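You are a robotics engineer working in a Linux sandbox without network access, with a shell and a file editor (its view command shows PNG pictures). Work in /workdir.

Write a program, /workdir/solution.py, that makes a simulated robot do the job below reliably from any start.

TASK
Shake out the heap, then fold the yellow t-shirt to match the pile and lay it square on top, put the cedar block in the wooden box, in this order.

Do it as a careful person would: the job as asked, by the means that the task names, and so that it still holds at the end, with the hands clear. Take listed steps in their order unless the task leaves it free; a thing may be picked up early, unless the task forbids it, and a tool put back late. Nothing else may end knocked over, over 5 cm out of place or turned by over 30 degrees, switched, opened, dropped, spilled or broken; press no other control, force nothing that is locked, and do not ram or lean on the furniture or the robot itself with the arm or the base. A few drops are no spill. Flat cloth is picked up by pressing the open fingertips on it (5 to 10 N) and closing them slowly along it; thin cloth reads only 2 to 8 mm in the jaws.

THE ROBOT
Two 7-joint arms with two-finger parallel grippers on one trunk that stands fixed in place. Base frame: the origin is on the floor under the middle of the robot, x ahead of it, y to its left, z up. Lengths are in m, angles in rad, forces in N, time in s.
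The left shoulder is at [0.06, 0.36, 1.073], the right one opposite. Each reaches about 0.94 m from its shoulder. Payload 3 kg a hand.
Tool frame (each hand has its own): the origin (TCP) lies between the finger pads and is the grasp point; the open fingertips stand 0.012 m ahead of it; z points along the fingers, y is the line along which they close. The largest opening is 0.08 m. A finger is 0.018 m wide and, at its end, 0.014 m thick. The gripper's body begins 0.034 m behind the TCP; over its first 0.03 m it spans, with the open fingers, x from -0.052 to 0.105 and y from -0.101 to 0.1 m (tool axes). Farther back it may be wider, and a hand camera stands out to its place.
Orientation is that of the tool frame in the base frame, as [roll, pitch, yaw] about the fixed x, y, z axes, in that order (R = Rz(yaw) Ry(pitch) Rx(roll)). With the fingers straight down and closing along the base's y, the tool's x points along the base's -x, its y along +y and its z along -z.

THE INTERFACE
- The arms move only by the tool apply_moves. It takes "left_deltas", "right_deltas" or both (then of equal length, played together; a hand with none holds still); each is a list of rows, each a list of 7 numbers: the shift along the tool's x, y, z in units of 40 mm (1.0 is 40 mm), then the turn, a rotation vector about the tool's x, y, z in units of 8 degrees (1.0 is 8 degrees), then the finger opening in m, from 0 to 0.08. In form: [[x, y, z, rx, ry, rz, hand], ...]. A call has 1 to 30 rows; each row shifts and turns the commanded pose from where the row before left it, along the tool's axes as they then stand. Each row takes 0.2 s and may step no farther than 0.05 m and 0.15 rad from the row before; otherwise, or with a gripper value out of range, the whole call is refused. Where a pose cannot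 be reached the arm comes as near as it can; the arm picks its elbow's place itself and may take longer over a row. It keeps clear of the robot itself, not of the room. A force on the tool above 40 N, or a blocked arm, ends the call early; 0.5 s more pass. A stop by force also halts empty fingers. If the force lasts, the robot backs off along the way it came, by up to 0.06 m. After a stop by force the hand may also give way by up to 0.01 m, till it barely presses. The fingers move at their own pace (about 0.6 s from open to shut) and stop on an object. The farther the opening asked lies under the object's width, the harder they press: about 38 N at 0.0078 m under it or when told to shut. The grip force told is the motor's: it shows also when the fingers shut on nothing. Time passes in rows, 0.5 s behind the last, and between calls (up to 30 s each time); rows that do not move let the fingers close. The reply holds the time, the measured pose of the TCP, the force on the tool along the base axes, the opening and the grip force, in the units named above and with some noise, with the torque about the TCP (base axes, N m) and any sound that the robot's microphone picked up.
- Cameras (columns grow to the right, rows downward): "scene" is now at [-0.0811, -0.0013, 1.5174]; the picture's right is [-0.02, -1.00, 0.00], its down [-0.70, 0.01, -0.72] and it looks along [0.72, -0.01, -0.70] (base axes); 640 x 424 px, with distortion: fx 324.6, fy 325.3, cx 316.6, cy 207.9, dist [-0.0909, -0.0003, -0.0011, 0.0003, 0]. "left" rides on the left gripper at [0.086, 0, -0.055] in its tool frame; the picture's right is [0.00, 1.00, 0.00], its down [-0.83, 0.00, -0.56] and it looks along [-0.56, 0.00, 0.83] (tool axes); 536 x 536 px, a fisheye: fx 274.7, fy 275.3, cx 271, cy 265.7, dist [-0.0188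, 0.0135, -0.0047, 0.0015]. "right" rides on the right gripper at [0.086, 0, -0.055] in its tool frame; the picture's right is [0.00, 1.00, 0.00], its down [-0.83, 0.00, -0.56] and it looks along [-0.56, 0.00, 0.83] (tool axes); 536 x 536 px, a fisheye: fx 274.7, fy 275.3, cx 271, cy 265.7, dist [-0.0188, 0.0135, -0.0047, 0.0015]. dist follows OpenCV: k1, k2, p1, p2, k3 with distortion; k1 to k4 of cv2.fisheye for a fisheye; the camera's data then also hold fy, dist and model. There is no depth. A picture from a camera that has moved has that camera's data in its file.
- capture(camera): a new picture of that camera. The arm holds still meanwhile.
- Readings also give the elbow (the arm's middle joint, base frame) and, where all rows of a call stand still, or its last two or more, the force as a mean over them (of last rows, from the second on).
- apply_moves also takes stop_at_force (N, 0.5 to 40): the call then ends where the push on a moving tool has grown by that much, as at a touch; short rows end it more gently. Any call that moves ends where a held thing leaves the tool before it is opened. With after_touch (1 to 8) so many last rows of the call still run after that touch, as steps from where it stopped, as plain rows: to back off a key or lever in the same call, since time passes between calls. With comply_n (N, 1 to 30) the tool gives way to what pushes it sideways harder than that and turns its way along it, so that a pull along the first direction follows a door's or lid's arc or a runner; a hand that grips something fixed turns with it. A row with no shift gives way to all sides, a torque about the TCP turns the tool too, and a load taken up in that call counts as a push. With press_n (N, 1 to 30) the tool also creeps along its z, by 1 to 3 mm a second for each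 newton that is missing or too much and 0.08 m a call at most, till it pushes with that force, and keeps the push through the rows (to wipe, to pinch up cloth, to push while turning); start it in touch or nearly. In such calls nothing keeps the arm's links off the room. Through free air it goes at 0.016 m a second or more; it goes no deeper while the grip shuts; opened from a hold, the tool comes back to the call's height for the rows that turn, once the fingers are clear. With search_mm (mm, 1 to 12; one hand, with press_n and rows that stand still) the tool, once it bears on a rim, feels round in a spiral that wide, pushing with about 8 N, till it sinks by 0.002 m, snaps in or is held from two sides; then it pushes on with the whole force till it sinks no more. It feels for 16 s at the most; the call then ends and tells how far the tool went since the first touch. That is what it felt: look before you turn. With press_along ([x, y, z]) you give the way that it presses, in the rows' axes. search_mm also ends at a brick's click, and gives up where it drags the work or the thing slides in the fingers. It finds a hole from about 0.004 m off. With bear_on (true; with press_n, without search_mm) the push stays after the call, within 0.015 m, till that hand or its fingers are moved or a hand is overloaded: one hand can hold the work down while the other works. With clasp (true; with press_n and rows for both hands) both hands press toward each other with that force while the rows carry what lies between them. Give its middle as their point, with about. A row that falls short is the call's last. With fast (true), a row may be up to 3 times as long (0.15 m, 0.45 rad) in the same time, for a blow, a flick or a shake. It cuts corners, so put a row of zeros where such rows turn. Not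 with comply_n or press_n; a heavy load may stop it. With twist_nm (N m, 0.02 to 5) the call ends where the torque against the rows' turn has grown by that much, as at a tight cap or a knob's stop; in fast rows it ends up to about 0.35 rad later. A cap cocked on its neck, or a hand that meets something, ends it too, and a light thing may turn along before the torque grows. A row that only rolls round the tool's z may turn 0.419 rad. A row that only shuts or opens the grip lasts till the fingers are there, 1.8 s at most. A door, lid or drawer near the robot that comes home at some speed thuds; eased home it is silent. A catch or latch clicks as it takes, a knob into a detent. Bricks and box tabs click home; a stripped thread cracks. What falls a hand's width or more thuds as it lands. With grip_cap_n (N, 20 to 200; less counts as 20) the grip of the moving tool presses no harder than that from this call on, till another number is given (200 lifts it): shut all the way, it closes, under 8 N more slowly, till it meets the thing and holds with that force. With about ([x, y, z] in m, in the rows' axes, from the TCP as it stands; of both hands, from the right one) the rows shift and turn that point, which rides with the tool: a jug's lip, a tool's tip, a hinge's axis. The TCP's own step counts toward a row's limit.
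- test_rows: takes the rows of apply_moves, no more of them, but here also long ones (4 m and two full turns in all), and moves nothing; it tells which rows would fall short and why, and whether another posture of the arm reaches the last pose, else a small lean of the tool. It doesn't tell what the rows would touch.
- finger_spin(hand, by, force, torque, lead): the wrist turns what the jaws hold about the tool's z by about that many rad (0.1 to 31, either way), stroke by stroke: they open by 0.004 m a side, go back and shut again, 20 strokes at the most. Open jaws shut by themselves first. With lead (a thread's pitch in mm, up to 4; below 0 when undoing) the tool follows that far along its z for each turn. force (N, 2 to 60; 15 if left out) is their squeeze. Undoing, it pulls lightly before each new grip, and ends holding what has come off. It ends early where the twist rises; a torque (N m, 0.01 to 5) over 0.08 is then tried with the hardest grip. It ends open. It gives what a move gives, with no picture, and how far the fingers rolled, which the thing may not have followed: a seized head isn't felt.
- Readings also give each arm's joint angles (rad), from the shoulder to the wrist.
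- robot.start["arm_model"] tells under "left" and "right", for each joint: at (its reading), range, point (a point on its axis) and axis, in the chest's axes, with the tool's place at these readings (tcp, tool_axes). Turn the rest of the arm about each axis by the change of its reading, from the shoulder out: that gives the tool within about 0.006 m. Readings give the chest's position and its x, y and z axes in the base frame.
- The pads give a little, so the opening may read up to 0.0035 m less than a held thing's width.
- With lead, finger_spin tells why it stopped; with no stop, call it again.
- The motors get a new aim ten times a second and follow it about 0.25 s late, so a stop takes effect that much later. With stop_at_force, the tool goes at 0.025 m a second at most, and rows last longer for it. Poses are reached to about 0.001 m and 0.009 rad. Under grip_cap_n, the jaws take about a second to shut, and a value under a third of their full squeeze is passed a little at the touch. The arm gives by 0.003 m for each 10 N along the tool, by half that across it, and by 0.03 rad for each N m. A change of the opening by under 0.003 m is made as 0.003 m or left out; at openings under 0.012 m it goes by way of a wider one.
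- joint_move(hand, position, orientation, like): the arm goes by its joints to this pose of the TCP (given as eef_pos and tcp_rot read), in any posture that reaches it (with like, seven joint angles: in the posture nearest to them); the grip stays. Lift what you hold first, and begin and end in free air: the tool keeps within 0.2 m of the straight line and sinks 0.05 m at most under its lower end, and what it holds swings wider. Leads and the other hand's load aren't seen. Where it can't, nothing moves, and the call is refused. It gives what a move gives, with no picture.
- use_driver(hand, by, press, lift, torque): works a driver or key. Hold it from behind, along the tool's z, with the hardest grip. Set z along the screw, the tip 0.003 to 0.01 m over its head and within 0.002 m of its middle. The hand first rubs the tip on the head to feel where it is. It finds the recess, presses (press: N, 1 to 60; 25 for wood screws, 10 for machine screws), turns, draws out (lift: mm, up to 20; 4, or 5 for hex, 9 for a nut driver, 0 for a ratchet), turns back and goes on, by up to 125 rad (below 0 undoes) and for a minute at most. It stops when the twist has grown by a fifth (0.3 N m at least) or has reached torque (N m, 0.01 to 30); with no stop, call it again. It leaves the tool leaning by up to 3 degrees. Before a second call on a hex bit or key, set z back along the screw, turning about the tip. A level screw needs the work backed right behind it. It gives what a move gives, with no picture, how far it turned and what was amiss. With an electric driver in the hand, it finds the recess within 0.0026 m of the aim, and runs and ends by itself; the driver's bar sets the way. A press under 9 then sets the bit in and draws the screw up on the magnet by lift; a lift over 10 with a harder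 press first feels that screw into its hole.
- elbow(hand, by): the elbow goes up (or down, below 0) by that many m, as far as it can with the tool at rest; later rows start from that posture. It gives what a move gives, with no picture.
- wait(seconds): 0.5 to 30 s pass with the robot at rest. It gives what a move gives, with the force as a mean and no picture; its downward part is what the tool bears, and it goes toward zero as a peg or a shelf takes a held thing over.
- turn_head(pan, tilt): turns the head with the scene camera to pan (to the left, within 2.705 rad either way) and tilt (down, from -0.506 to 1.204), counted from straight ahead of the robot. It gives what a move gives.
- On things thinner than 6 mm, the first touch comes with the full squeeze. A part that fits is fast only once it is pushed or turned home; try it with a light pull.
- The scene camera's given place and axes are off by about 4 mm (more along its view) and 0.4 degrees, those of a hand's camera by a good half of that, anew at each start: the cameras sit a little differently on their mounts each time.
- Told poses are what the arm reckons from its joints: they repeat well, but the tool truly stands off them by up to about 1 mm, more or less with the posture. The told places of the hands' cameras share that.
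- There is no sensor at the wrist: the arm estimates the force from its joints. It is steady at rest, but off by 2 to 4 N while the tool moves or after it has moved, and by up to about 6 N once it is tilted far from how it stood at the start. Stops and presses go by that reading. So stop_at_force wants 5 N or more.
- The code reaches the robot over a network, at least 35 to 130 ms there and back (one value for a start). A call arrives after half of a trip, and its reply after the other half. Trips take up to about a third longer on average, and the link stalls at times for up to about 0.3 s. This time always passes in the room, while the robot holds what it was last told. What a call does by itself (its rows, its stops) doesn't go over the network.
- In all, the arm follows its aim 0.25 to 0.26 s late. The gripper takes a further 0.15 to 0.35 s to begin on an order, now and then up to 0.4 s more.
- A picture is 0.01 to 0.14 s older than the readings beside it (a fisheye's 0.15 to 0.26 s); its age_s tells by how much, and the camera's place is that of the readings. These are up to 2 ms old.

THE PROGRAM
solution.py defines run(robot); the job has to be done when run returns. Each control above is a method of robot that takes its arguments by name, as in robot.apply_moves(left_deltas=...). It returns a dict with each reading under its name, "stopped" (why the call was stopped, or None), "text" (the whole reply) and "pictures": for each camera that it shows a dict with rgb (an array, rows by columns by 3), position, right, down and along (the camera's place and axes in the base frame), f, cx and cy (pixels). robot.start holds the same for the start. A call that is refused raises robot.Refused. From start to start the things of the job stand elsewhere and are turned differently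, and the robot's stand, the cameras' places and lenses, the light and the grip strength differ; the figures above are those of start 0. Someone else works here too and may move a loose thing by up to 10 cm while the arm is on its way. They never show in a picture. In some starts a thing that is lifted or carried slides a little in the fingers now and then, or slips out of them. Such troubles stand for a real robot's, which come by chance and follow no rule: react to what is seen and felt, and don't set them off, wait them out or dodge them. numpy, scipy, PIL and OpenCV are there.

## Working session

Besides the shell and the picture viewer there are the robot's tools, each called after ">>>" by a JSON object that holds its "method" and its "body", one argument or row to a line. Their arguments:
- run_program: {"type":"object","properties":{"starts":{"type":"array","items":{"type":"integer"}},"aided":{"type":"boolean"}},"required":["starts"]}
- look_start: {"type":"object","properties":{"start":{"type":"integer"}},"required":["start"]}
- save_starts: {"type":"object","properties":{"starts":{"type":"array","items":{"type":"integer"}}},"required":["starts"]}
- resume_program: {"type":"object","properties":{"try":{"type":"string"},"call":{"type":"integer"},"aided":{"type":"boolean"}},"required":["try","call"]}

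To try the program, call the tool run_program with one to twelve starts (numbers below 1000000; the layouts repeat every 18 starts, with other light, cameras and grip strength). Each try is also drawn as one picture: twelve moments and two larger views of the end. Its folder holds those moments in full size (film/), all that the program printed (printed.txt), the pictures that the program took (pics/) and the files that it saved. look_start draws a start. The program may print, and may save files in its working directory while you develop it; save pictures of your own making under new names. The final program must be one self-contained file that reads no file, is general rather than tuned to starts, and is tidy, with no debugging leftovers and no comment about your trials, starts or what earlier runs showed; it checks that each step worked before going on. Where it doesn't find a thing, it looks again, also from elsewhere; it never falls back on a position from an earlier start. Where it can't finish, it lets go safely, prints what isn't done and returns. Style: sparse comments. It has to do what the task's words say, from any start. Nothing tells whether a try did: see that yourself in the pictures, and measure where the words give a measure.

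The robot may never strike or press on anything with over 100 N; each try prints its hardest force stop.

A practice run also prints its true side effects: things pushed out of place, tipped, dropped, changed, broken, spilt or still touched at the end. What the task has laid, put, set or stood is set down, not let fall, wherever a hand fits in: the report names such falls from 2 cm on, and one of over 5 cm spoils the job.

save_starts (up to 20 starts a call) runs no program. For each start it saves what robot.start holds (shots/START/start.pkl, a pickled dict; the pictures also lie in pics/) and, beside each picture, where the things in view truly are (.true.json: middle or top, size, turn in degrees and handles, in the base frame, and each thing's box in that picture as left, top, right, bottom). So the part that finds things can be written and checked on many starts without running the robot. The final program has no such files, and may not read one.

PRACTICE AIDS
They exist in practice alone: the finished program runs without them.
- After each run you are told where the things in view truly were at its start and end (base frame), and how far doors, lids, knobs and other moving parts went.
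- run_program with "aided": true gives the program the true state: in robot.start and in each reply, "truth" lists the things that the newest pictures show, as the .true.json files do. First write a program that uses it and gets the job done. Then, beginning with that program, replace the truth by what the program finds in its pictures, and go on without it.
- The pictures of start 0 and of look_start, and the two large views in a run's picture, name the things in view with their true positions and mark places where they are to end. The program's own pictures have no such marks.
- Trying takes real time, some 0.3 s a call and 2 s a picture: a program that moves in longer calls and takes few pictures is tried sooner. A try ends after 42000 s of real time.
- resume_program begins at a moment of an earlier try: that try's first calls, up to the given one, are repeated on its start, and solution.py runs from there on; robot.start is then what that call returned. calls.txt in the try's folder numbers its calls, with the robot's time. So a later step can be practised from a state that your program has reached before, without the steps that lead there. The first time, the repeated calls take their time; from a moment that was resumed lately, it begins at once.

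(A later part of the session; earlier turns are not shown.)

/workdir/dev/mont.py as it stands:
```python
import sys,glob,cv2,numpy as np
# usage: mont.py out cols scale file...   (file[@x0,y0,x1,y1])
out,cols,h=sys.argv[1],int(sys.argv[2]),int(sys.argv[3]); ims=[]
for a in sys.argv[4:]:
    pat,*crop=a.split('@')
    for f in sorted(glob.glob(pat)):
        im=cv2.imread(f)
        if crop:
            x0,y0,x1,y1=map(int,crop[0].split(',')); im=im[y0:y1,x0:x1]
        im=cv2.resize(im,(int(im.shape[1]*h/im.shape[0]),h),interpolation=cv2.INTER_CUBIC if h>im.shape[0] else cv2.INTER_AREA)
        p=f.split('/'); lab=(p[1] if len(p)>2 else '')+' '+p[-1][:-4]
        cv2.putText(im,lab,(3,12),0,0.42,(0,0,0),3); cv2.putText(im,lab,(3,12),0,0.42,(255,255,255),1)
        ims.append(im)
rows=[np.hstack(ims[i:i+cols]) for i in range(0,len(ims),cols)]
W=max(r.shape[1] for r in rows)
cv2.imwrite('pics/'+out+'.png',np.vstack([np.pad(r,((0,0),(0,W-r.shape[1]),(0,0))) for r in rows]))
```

View /workdir/pics/m.png

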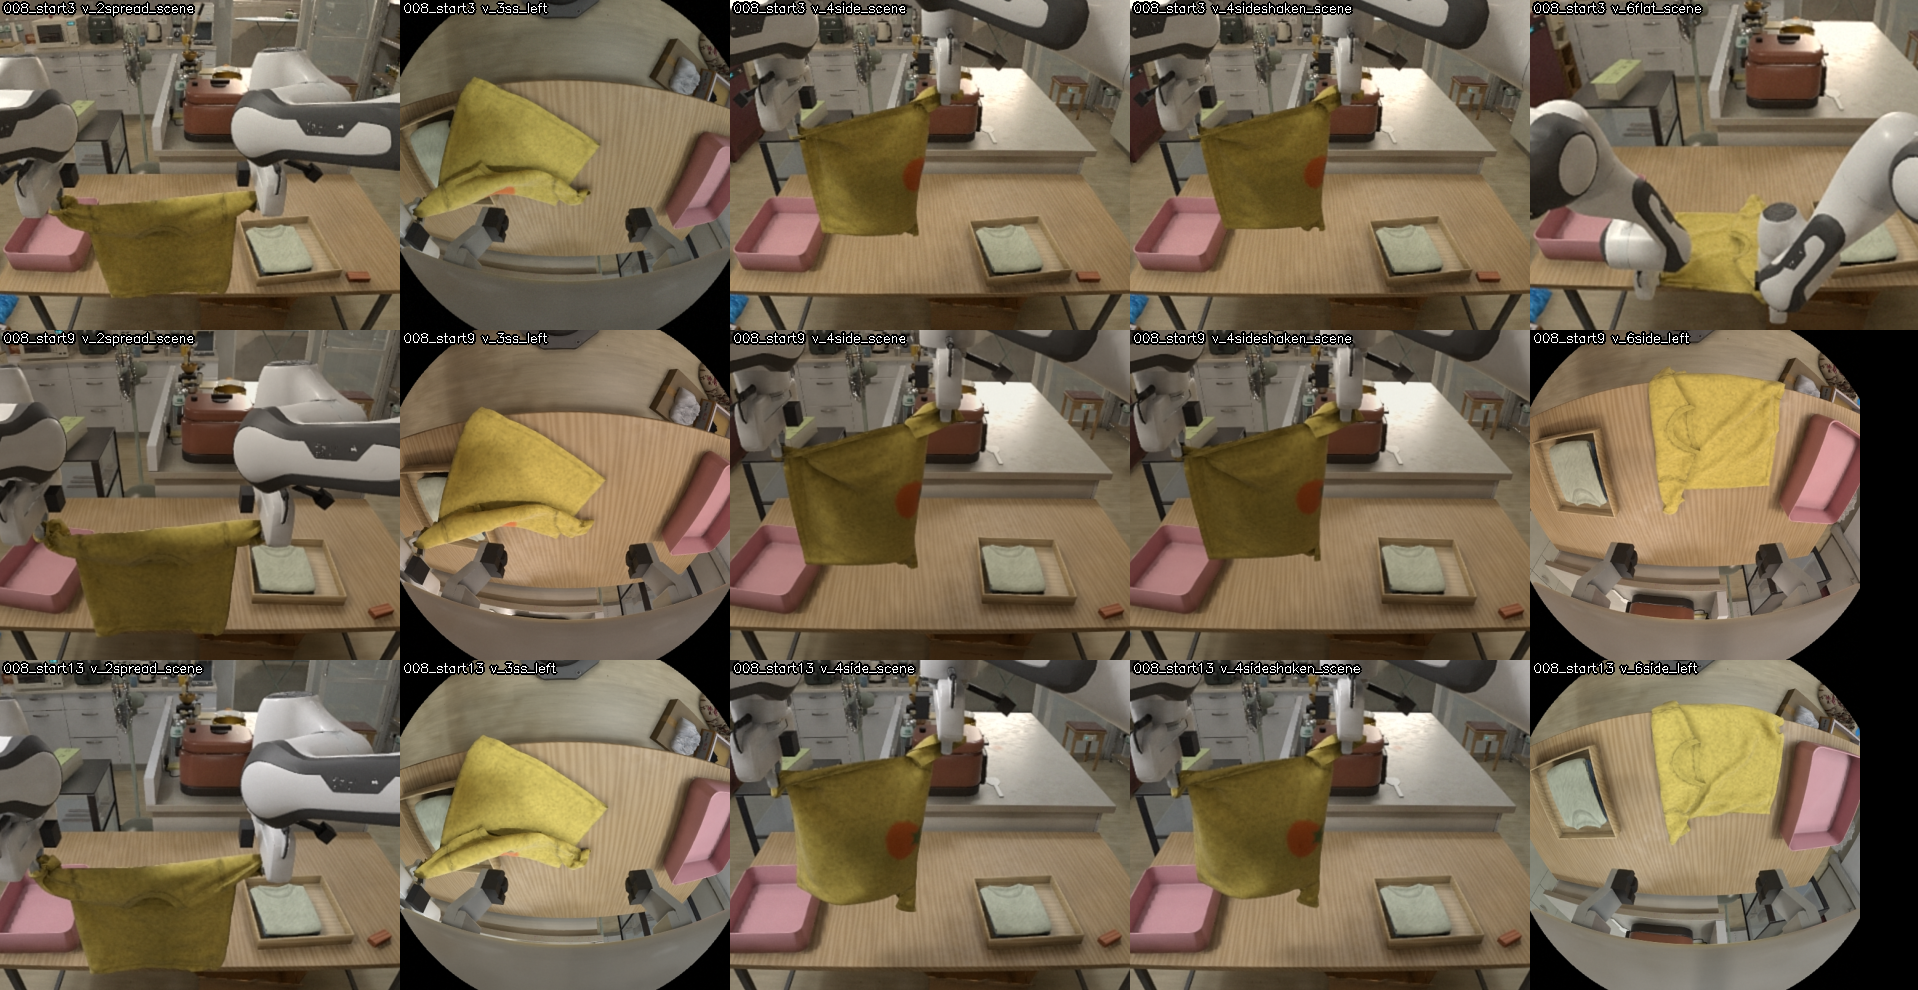

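```bash
cd /workdir; L=""; for n in 15 16 14; do r=runs/008_start$n; L="$L $r/v_3ss_left.png $r/v_3hh_scene.png@120,0,520,330 $r/v_3hhlaid_right.png $r/v_4sideshaken_scene.png@120,0,520,330 $r/v_6side_left.png"; done; python3 dev/mont.py m 5 330 $L; for n in 15 16; do echo "== $n"; cut -c1-230 runs/008_start$n/log.txt; done
```

```text
== 15
route Y 0 0 0.54 0.07999999999999999
  # 0heap {'own_corners': [[0.695, 0.256, 0.731], [0.704, 0.184, 0.731], [0.601, 0.128, 0.731], [0.776, 0.232, 0.731]], 'neck': [0.677, 0.093, 0.735], 'lies_open': 0.2, 'top_z': 0.841}
pinch-down real=61 t=5.9 l p=[0.618, 0.134, 0.751] w=0.0503 F=[-1.1, 2.3, 4.8] r p=[0.36, -0.33, 1.0] w=0.0800 F=[-2.2, -1.5, 0.4] stop= None
pinch-shut real=381 t=12.1 l p=[0.618, 0.135, 0.747] w=0.0035 F=[-0.6, 0.8, 6.1] r p=[0.36, -0.33, 1.0] w=0.0800 F=[-2.4, -1.7, -0.1] stop= None
shake real=561 t=17.4 l p=[0.419, 0.061, 1.418] w=0.0031 F=[-0.2, 0.2, -1.4] r p=[0.36, -0.33, 1.0] w=0.0800 F=[-0.6, -2.4, 1.4] stop= None
  # 1hang0 {'own_corners': [[0.483, 0.042, 0.949], [0.381, 0.064, 1.102], [0.39, 0.072, 1.399], [0.385, 0.022, 0.956]], 'neck': [0.449, 0.1, 1.172], 'lies_open': 0.1, 'top_z': 1.422}
air-shut real=686 t=22.6 l p=[0.419, 0.061, 1.418] w=0.0031 F=[-0.9, 0.1, -0.8] r p=[0.39, 0.029, 0.982] w=0.0222 F=[-1.1, -2.6, -1.2] stop= None
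spread real=812 t=26.0 l p=[0.44, 0.296, 1.15] w=0.0031 F=[-0.7, -1.4, 0.5] r p=[0.44, -0.136, 1.15] w=0.0035 F=[0.6, 1.1, -0.5] stop= None
  # 2spread {'own_corners': [[0.446, -0.094, 0.877], [0.426, 0.199, 0.859], [0.415, 0.308, 1.138], [0.451, -0.173, 1.122]], 'neck': [0.443, 0.072, 1.056], 'lies_open': 0.15, 'top_z': 1.17}
ss-laid real=921 t=29.6 l p=[0.774, 0.295, 0.871] w=0.0031 F=[-0.7, -0.6, 0.8] r p=[0.774, -0.134, 0.869] w=0.0031 F=[-0.9, -0.4, 0.4] stop= None
  # 3ss {'own_corners': [[0.599, -0.1, 0.732], [0.602, 0.217, 0.732], [0.749, 0.277, 0.731], [0.817, -0.171, 0.746]], 'neck': [0.782, 0.069, 0.736], 'lies_open': 0.58, 'top_z': 0.774}
pinch-down real=1034 t=37.8 l p=[0.615, 0.199, 0.75] w=0.0445 F=[-0.2, 0.1, 0.4] r p=[0.61, -0.083, 0.747] w=0.0449 F=[-0.9, -0.8, -0.7] stop= None
pinch-shut real=1220 t=44.0 l p=[0.616, 0.199, 0.744] w=0.0035 F=[-1.1, 2.4, 7.8] r p=[0.611, -0.083, 0.744] w=0.0039 F=[0.8, -1.6, 6.7] stop= None
  # 3hh {'own_corners': [[0.461, -0.103, 1.186], [0.461, 0.209, 1.188], [0.445, 0.218, 0.85], [0.443, -0.119, 0.847]], 'neck': [0.5, 0.055, 0.786], 'lies_open': 0.17, 'top_z': 1.204}
  # 3hhlaid {'own_corners': [[0.813, 0.188, 0.745], [0.739, 0.367, 0.96], [0.539, 0.277, 0.745], [0.698, 0.042, 0.746]], 'neck': [0.564, 0.117, 0.732], 'lies_open': 0.59, 'top_z': 0.973}
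pinch-down real=1634 t=60.7 l p=[0.74, 0.35, 0.97] w=0.0035 F=[-1.2, 0.6, -0.8] r p=[0.599, 0.242, 0.749] w=0.0449 F=[-0.2, -1.7, 1.3] stop= None
pinch-shut real=1673 t=62.5 l p=[0.74, 0.35, 0.97] w=0.0035 F=[-1.1, 0.7, -0.9] r p=[0.599, 0.242, 0.746] w=0.0000 F=[0.1, -2.3, 2.9] stop= None
  # 4side {'own_corners': [[0.6, 0.239, 0.993], [0.54, 0.294, 1.262], [0.56, 0.311, 0.923], [0.61, 0.245, 0.774]], 'neck': [0.487, 0.318, 0.841], 'lies_open': 0.13, 'top_z': 1.275}
shake real=1804 t=68.9 l p=[0.541, 0.277, 1.271] w=0.0035 F=[-0.2, 0.1, -1.5] r p=[0.541, -0.085, 1.25] w=0.0000 F=[0.0, -2.1, -1.8] stop= None
  # 4sideshaken {'own_corners': [[0.577, 0.227, 0.991], [0.539, 0.294, 1.262], [0.549, 0.298, 0.922], [0.577, 0.247, 0.773]], 'neck': [0.495, 0.313, 0.84], 'lies_open': 0.12, 'top_z': 1.275}
  # 5out {'own_corners': [[0.944, 0.214, 0.896], [0.893, 0.292, 1.159], [0.923, 0.305, 0.824], [0.807, 0.279, 0.731]], 'neck': [0.843, 0.312, 0.741], 'lies_open': 0.15, 'top_z': 1.173}
side-laid real=1973 t=76.3 l p=[0.551, 0.274, 0.753] w=0.0035 F=[-0.1, 0.9, 0.7] r p=[0.57, -0.087, 0.753] w=0.0000 F=[0.1, 0.0, 1.1] stop= None
  # 6side {'own_corners': [[0.823, 0.244, 0.753], [0.536, 0.282, 0.734], [0.856, 0.343, 0.733], [0.735, 0.255, 0.731]], 'neck': [0.762, 0.3, 0.731], 'lies_open': 0.28, 'top_z': 0.803}
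  frame hem 0.29 len 0.09 head 24 faceup False
  frame hem 0.29 len 0.09 head 24 faceup False
pinch-down real=2072 t=92.2 l p=[0.588, 0.215, 0.892] w=0.0449 F=[-0.7, 0.2, -0.9] r p=[0.575, 0.026, 0.937] w=0.0449 F=[-1.1, -1.0, 0.7] stop= None
pinch-shut real=2076 t=93.5 l p=[0.592, 0.229, 0.888] w=0.0449 F=[-2.1, 1.5, -1.7] r p=[0.577, 0.02, 0.931] w=0.0449 F=[-0.4, -1.1, -0.5] stop= stopped in row 4 (right hand): the arm was blocked (hand on the other arm); the comman
  # 6fliphang {'own_corners': [[0.823, 0.244, 0.753], [0.536, 0.282, 0.734], [0.856, 0.343, 0.733], [0.735, 0.255, 0.731]], 'neck': [0.762, 0.3, 0.731], 'lies_open': 0.28, 'top_z': 0.803}
flipped real=2124 t=100.6 l p=[0.861, 0.275, 0.77] w=0.0000 F=[0.5, 0.5, 8.2] r p=[0.832, 0.06, 0.765] w=0.0000 F=[-1.4, -3.4, 0.4] stop= None
  # 6flipped {'own_corners': [[0.826, 0.245, 0.754], [0.536, 0.282, 0.734], [0.855, 0.344, 0.733], [0.735, 0.255, 0.731]], 'neck': [0.762, 0.3, 0.731], 'lies_open': 0.28, 'top_z': 0.802}
  frame hem 0.292 len 0.089 head 24 faceup False
pinch-down real=2234 t=110.4 l p=[0.652, 0.228, 0.94] w=0.0449 F=[-0.3, 2.4, -1.3] r p=[0.602, 0.037, 0.927] w=0.0445 F=[-0.5, 1.8, 0.5] stop= stopped in row 16 (left hand): the arm was blocked (arm near the other arm); the comman
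pinch-shut real=2240 t=112.9 l p=[0.652, 0.225, 0.933] w=0.0000 F=[-1.2, 0.7, 1.8] r p=[0.601, 0.034, 0.917] w=0.0000 F=[-0.1, -0.1, 0.2] stop= None
  # 7jhang {'own_corners': [[0.826, 0.245, 0.754], [0.536, 0.282, 0.734], [0.855, 0.344, 0.733], [0.735, 0.255, 0.731]], 'neck': [0.762, 0.3, 0.731], 'lies_open': 0.28, 'top_z': 0.802}
  # 7jturn {'own_corners': [[0.826, 0.245, 0.754], [0.536, 0.282, 0.734], [0.855, 0.344, 0.733], [0.735, 0.255, 0.731]], 'neck': [0.762, 0.3, 0.731], 'lies_open': 0.28, 'top_z': 0.802}
  # 7strip {'own_corners': [[0.826, 0.245, 0.754], [0.533, 0.277, 0.73], [0.855, 0.344, 0.733], [0.735, 0.255, 0.731]], 'neck': [0.762, 0.3, 0.731], 'lies_open': 0.28, 'top_z': 0.802}
pinch-down real=2409 t=132.4 l p=[0.5, 0.399, 1.099] w=0.0796 F=[-0.4, 1.0, -0.3] r p=[0.665, 0.282, 0.765] w=0.0589 F=[4.2, -4.2, 20.9] stop= None
pinch-shut real=2472 t=134.4 l p=[0.5, 0.399, 1.099] w=0.0796 F=[-0.1, 1.1, -0.3] r p=[0.654, 0.28, 0.761] w=0.0027 F=[0.3, -1.9, 9.5] stop= None
  # 8lift {'own_corners': [[0.772, 0.243, 0.757], [0.547, 0.294, 0.731], [0.846, 0.342, 0.733], [0.722, 0.261, 0.731]], 'neck': [0.751, 0.299, 0.731], 'lies_open': 0.27, 'top_z': 0.848}
  # 9over {'own_corners': [[0.879, -0.266, 0.873], [0.883, -0.295, 0.884], [0.731, -0.136, 0.732], [0.779, -0.146, 0.731]], 'neck': [0.758, -0.136, 0.732], 'lies_open': 0.22, 'top_z': 1.028}
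placed real=2750 t=144.0 l p=[0.5, 0.4, 1.1] w=0.0796 F=[-1.1, 0.4, -0.5] r p=[0.635, -0.282, 0.809] w=0.0023 F=[0.6, -1.9, 0.9] stop= None
  # 9placed {'own_corners': [[0.77, -0.263, 0.833], [0.759, -0.355, 0.797], [0.73, -0.136, 0.731], [0.779, -0.146, 0.731]], 'neck': [0.757, -0.135, 0.732], 'lies_open': 0.27, 'top_z': 0.846}
{'name': 'yellow t-shirt', 'centre': [0.758, -0.214, 0.781], 'corners': [[0.732, -0.086, 0.764], [0.638, -0.305, 0.794], [0.744, -0.394, 0.784], [0.87, -0.14, 0.752]], 'top_z': 0.846, 'own_corners': [[0.77, -0.263, 0.833], [0.759,
== 16
route Y 0 1 0.54 0.13
  # 0heap {'own_corners': [[0.695, 0.306, 0.731], [0.704, 0.234, 0.731], [0.601, 0.178, 0.731], [0.776, 0.282, 0.731]], 'neck': [0.677, 0.143, 0.735], 'lies_open': 0.2, 'top_z': 0.841}
pinch-down real=63 t=5.9 l p=[0.618, 0.184, 0.751] w=0.0499 F=[0.2, 1.3, 4.4] r p=[0.36, -0.33, 1.001] w=0.0800 F=[1.7, -1.3, 0.3] stop= None
pinch-shut real=409 t=12.1 l p=[0.619, 0.184, 0.747] w=0.0032 F=[1.4, 0.3, 7.2] r p=[0.36, -0.33, 1.001] w=0.0800 F=[1.9, -1.0, 0.3] stop= None
shake real=597 t=17.4 l p=[0.421, 0.06, 1.419] w=0.0029 F=[-0.2, -0.3, -0.3] r p=[0.36, -0.33, 1.0] w=0.0800 F=[0.9, -0.6, -0.1] stop= None
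  # 1hang0 {'own_corners': [[0.46, 0.095, 0.958], [0.383, 0.044, 1.113], [0.388, 0.069, 1.398], [0.434, 0.008, 0.965]], 'neck': [0.416, 0.09, 1.175], 'lies_open': 0.09, 'top_z': 1.428}
air-shut real=733 t=22.7 l p=[0.421, 0.06, 1.418] w=0.0029 F=[0.6, -0.3, -1.1] r p=[0.434, 0.016, 0.989] w=0.0074 F=[1.0, -1.8, 2.0] stop= None
spread real=869 t=26.1 l p=[0.44, 0.341, 1.15] w=0.0029 F=[0.3, 0.7, -0.1] r p=[0.44, -0.082, 1.151] w=0.0038 F=[-0.1, 1.3, -2.9] stop= None
  # 2spread {'own_corners': [[0.448, -0.03, 0.857], [0.442, 0.27, 0.847], [0.412, 0.35, 1.133], [0.438, -0.103, 1.143]], 'neck': [0.451, 0.118, 1.056], 'lies_open': 0.17, 'top_z': 1.175}
ss-laid real=992 t=29.4 l p=[0.776, 0.341, 0.871] w=0.0029 F=[0.3, 0.3, 1.2] r p=[0.776, -0.08, 0.871] w=0.0038 F=[0.2, -0.7, 1.3] stop= None
  # 3ss {'own_corners': [[0.593, -0.03, 0.732], [0.598, 0.284, 0.734], [0.777, 0.348, 0.731], [0.776, -0.106, 0.731]], 'neck': [0.793, 0.123, 0.736], 'lies_open': 0.58, 'top_z': 0.771}
pinch-down real=1152 t=38.9 l p=[0.611, 0.266, 0.748] w=0.0451 F=[0.2, 0.7, 0.1] r p=[0.603, -0.013, 0.749] w=0.0445 F=[1.8, -0.3, -0.8] stop= None
pinch-shut real=1223 t=41.3 l p=[0.612, 0.266, 0.744] w=0.0032 F=[0.0, -0.2, 7.2] r p=[0.605, -0.012, 0.743] w=0.0035 F=[-0.2, -0.3, 8.0] stop= None
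  # 3hh {'own_corners': [[0.462, -0.048, 1.184], [0.461, 0.25, 1.187], [0.462, 0.262, 0.848], [0.458, -0.064, 0.849]], 'neck': [0.526, 0.101, 0.788], 'lies_open': 0.2, 'top_z': 1.204}
  # 3hhlaid {'own_corners': [[0.818, 0.232, 0.737], [0.739, 0.41, 0.961], [0.547, 0.314, 0.745], [0.704, 0.084, 0.748]], 'neck': [0.57, 0.165, 0.732], 'lies_open': 0.57, 'top_z': 0.975}
pinch-down real=1647 t=57.1 l p=[0.739, 0.399, 0.97] w=0.0032 F=[1.0, -1.2, -0.7] r p=[0.605, 0.292, 0.756] w=0.0448 F=[-0.4, -2.7, 4.6] stop= stopped in row 10 (right hand): the force on the tool passed its limit at 50 N (the rea
pinch-shut real=1696 t=59.4 l p=[0.739, 0.399, 0.97] w=0.0032 F=[1.0, -1.1, -0.6] r p=[0.606, 0.293, 0.754] w=0.0000 F=[-0.3, -2.1, 0.4] stop= None
  # 4side {'own_corners': [[0.531, 0.25, 0.988], [0.539, 0.336, 1.26], [0.59, 0.339, 0.926], [0.509, 0.252, 0.773]], 'neck': [0.495, 0.343, 0.837], 'lies_open': 0.15, 'top_z': 1.274}
shake real=1815 t=65.1 l p=[0.54, 0.325, 1.27] w=0.0032 F=[1.1, -0.7, -1.2] r p=[0.543, -0.034, 1.25] w=0.0000 F=[1.3, -2.0, -0.4] stop= None
  # 4sideshaken {'own_corners': [[0.561, 0.272, 0.985], [0.539, 0.337, 1.261], [0.544, 0.35, 0.922], [0.579, 0.314, 0.774]], 'neck': [0.499, 0.359, 0.838], 'lies_open': 0.13, 'top_z': 1.275}
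  # 5out {'own_corners': [[0.889, 0.268, 0.885], [0.894, 0.335, 1.161], [0.922, 0.359, 0.826], [0.818, 0.343, 0.735]], 'neck': [0.84, 0.353, 0.742], 'lies_open': 0.15, 'top_z': 1.174}
side-laid real=2002 t=73.5 l p=[0.549, 0.324, 0.756] w=0.0032 F=[1.7, 0.9, 0.5] r p=[0.57, -0.037, 0.754] w=0.0000 F=[-0.2, -0.5, -0.4] stop= None
  # 6side {'own_corners': [[0.815, 0.283, 0.751], [0.531, 0.332, 0.73], [0.861, 0.384, 0.737], [0.745, 0.32, 0.731]], 'neck': [0.759, 0.329, 0.731], 'lies_open': 0.28, 'top_z': 0.806}
  frame hem 0.288 len 0.089 head 14 faceup False
  frame hem 0.288 len 0.089 head 14 faceup False
pinch-down real=2101 t=88.4 l p=[0.583, 0.262, 0.895] w=0.0451 F=[0.5, 0.3, 0.8] r p=[0.58, 0.074, 0.936] w=0.0445 F=[0.0, -2.4, -0.7] stop= None
pinch-shut real=2105 t=89.7 l p=[0.586, 0.274, 0.889] w=0.0451 F=[-0.3, -0.6, 0.8] r p=[0.583, 0.067, 0.928] w=0.0445 F=[0.0, -0.7, -0.2] stop= stopped in row 4 (right hand): the arm was blocked (hand on the other arm); the comman
  # 6fliphang {'own_corners': [[0.815, 0.283, 0.751], [0.531, 0.332, 0.73], [0.861, 0.384, 0.737], [0.745, 0.32, 0.731]], 'neck': [0.759, 0.329, 0.731], 'lies_open': 0.28, 'top_z': 0.806}
flipped real=2168 t=97.5 l p=[0.855, 0.327, 0.761] w=0.0000 F=[0.8, 0.3, -0.8] r p=[0.797, 0.116, 0.765] w=0.0000 F=[1.7, -3.0, 0.5] stop= None
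  # 6flipped {'own_corners': [[0.816, 0.285, 0.749], [0.535, 0.336, 0.731], [0.86, 0.386, 0.733], [0.745, 0.32, 0.731]], 'neck': [0.759, 0.329, 0.731], 'lies_open': 0.27, 'top_z': 0.796}
  frame hem 0.286 len 0.086 head 12 faceup False
pinch-down real=2255 t=107.8 l p=[0.657, 0.292, 0.926] w=0.0602 F=[0.7, -0.5, 0.2] r p=[0.622, 0.112, 0.916] w=0.0602 F=[1.9, -0.9, -0.7] stop= stopped in row 1 (left hand): the arm was blocked (hand on the other arm); the command
pinch-shut real=2261 t=109.8 l p=[0.657, 0.292, 0.911] w=0.0000 F=[-1.0, -0.5, 0.9] r p=[0.622, 0.111, 0.902] w=0.0000 F=[0.3, -1.3, -0.9] stop= None
  # 7jhang {'own_corners': [[0.816, 0.285, 0.749], [0.535, 0.336, 0.731], [0.86, 0.386, 0.733], [0.745, 0.32, 0.731]], 'neck': [0.759, 0.329, 0.731], 'lies_open': 0.27, 'top_z': 0.796}
  # 7jturn {'own_corners': [[0.816, 0.285, 0.749], [0.535, 0.336, 0.731], [0.86, 0.386, 0.733], [0.745, 0.32, 0.731]], 'neck': [0.759, 0.329, 0.731], 'lies_open': 0.27, 'top_z': 0.796}
  # 7strip {'own_corners': [[0.816, 0.285, 0.749], [0.534, 0.336, 0.732], [0.86, 0.386, 0.733], [0.745, 0.32, 0.731]], 'neck': [0.759, 0.329, 0.731], 'lies_open': 0.28, 'top_z': 0.796}
pinch-down real=2443 t=132.2 l p=[0.751, 0.324, 0.779] w=0.0496 F=[0.8, 0.6, 3.5] r p=[0.602, 0.32, 0.76] w=0.0499 F=[0.8, -3.0, 2.8] stop= stopped in row 19 (left hand): the force on the tool passed its limit at 96 N (the reading
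pinch-shut real=2551 t=135.5 l p=[0.751, 0.322, 0.779] w=0.0035 F=[-0.4, 0.7, 8.1] r p=[0.606, 0.323, 0.758] w=0.0032 F=[-3.0, -6.2, 8.8] stop= None
  # 8lift {'own_corners': [[0.757, 0.266, 0.954], [0.567, 0.29, 0.926], [0.818, 0.382, 0.735], [0.733, 0.317, 0.731]], 'neck': [0.745, 0.325, 0.736], 'lies_open': 0.19, 'top_z': 1.017}
  # 8turned {'own_corners': [[0.82, 0.183, 0.895], [0.822, -0.039, 0.919], [0.626, 0.117, 0.731], [0.715, 0.158, 0.731]], 'neck': [0.715, 0.178, 0.734], 'lies_open': 0.26, 'top_z': 0.982}
  # 8package {'own_corners': [[0.632, 0.201, 0.76], [0.57, -0.083, 0.741], [0.604, 0.111, 0.731], [0.705, 0.159, 0.731]], 'neck': [0.706, 0.18, 0.735], 'lies_open': 0.35, 'top_z': 0.795}
pinch-down real=2906 t=153.0 l p=[0.502, 0.401, 1.1] w=0.0797 F=[0.4, -0.6, 0.0] r p=[0.579, 0.07, 0.754] w=0.0602 F=[0.2, -1.0, 0.4] stop= None
pinch-shut real=2972 t=156.0 l p=[0.501, 0.401, 1.1] w=0.0797 F=[0.6, -0.9, 0.3] r p=[0.579, 0.07, 0.749] w=0.0038 F=[-0.8, -2.4, 7.2] stop= None
  # 9over {'own_corners': [[0.882, -0.194, 0.919], [0.865, -0.254, 0.878], [0.708, -0.092, 0.735], [0.816, -0.007, 0.733]], 'neck': [0.784, -0.035, 0.739], 'lies_open': 0.23, 'top_z': 1.031}
placed real=3157 t=164.6 l p=[0.5, 0.4, 1.1] w=0.0797 F=[0.3, -0.7, -0.4] r p=[0.642, -0.232, 0.809] w=0.0038 F=[2.3, 0.5, -0.6] stop= None
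  # 9placed {'own_corners': [[0.751, -0.187, 0.819], [0.773, -0.285, 0.799], [0.708, -0.091, 0.733], [0.817, -0.008, 0.732]], 'neck': [0.783, -0.034, 0.739], 'lies_open': 0.31, 'top_z': 0.828}
{'name': 'yellow t-shirt', 'centre': [0.765, -0.151, 0.778], 'corners': [[0.82, 0.001, 0.744], [0.636, -0.254, 0.793], [0.764, -0.32, 0.781], [0.869, -0.082, 0.758]], 'top_z': 0.828, 'own_corners': [[0.751, -0.187, 0.819], [0.773,
```

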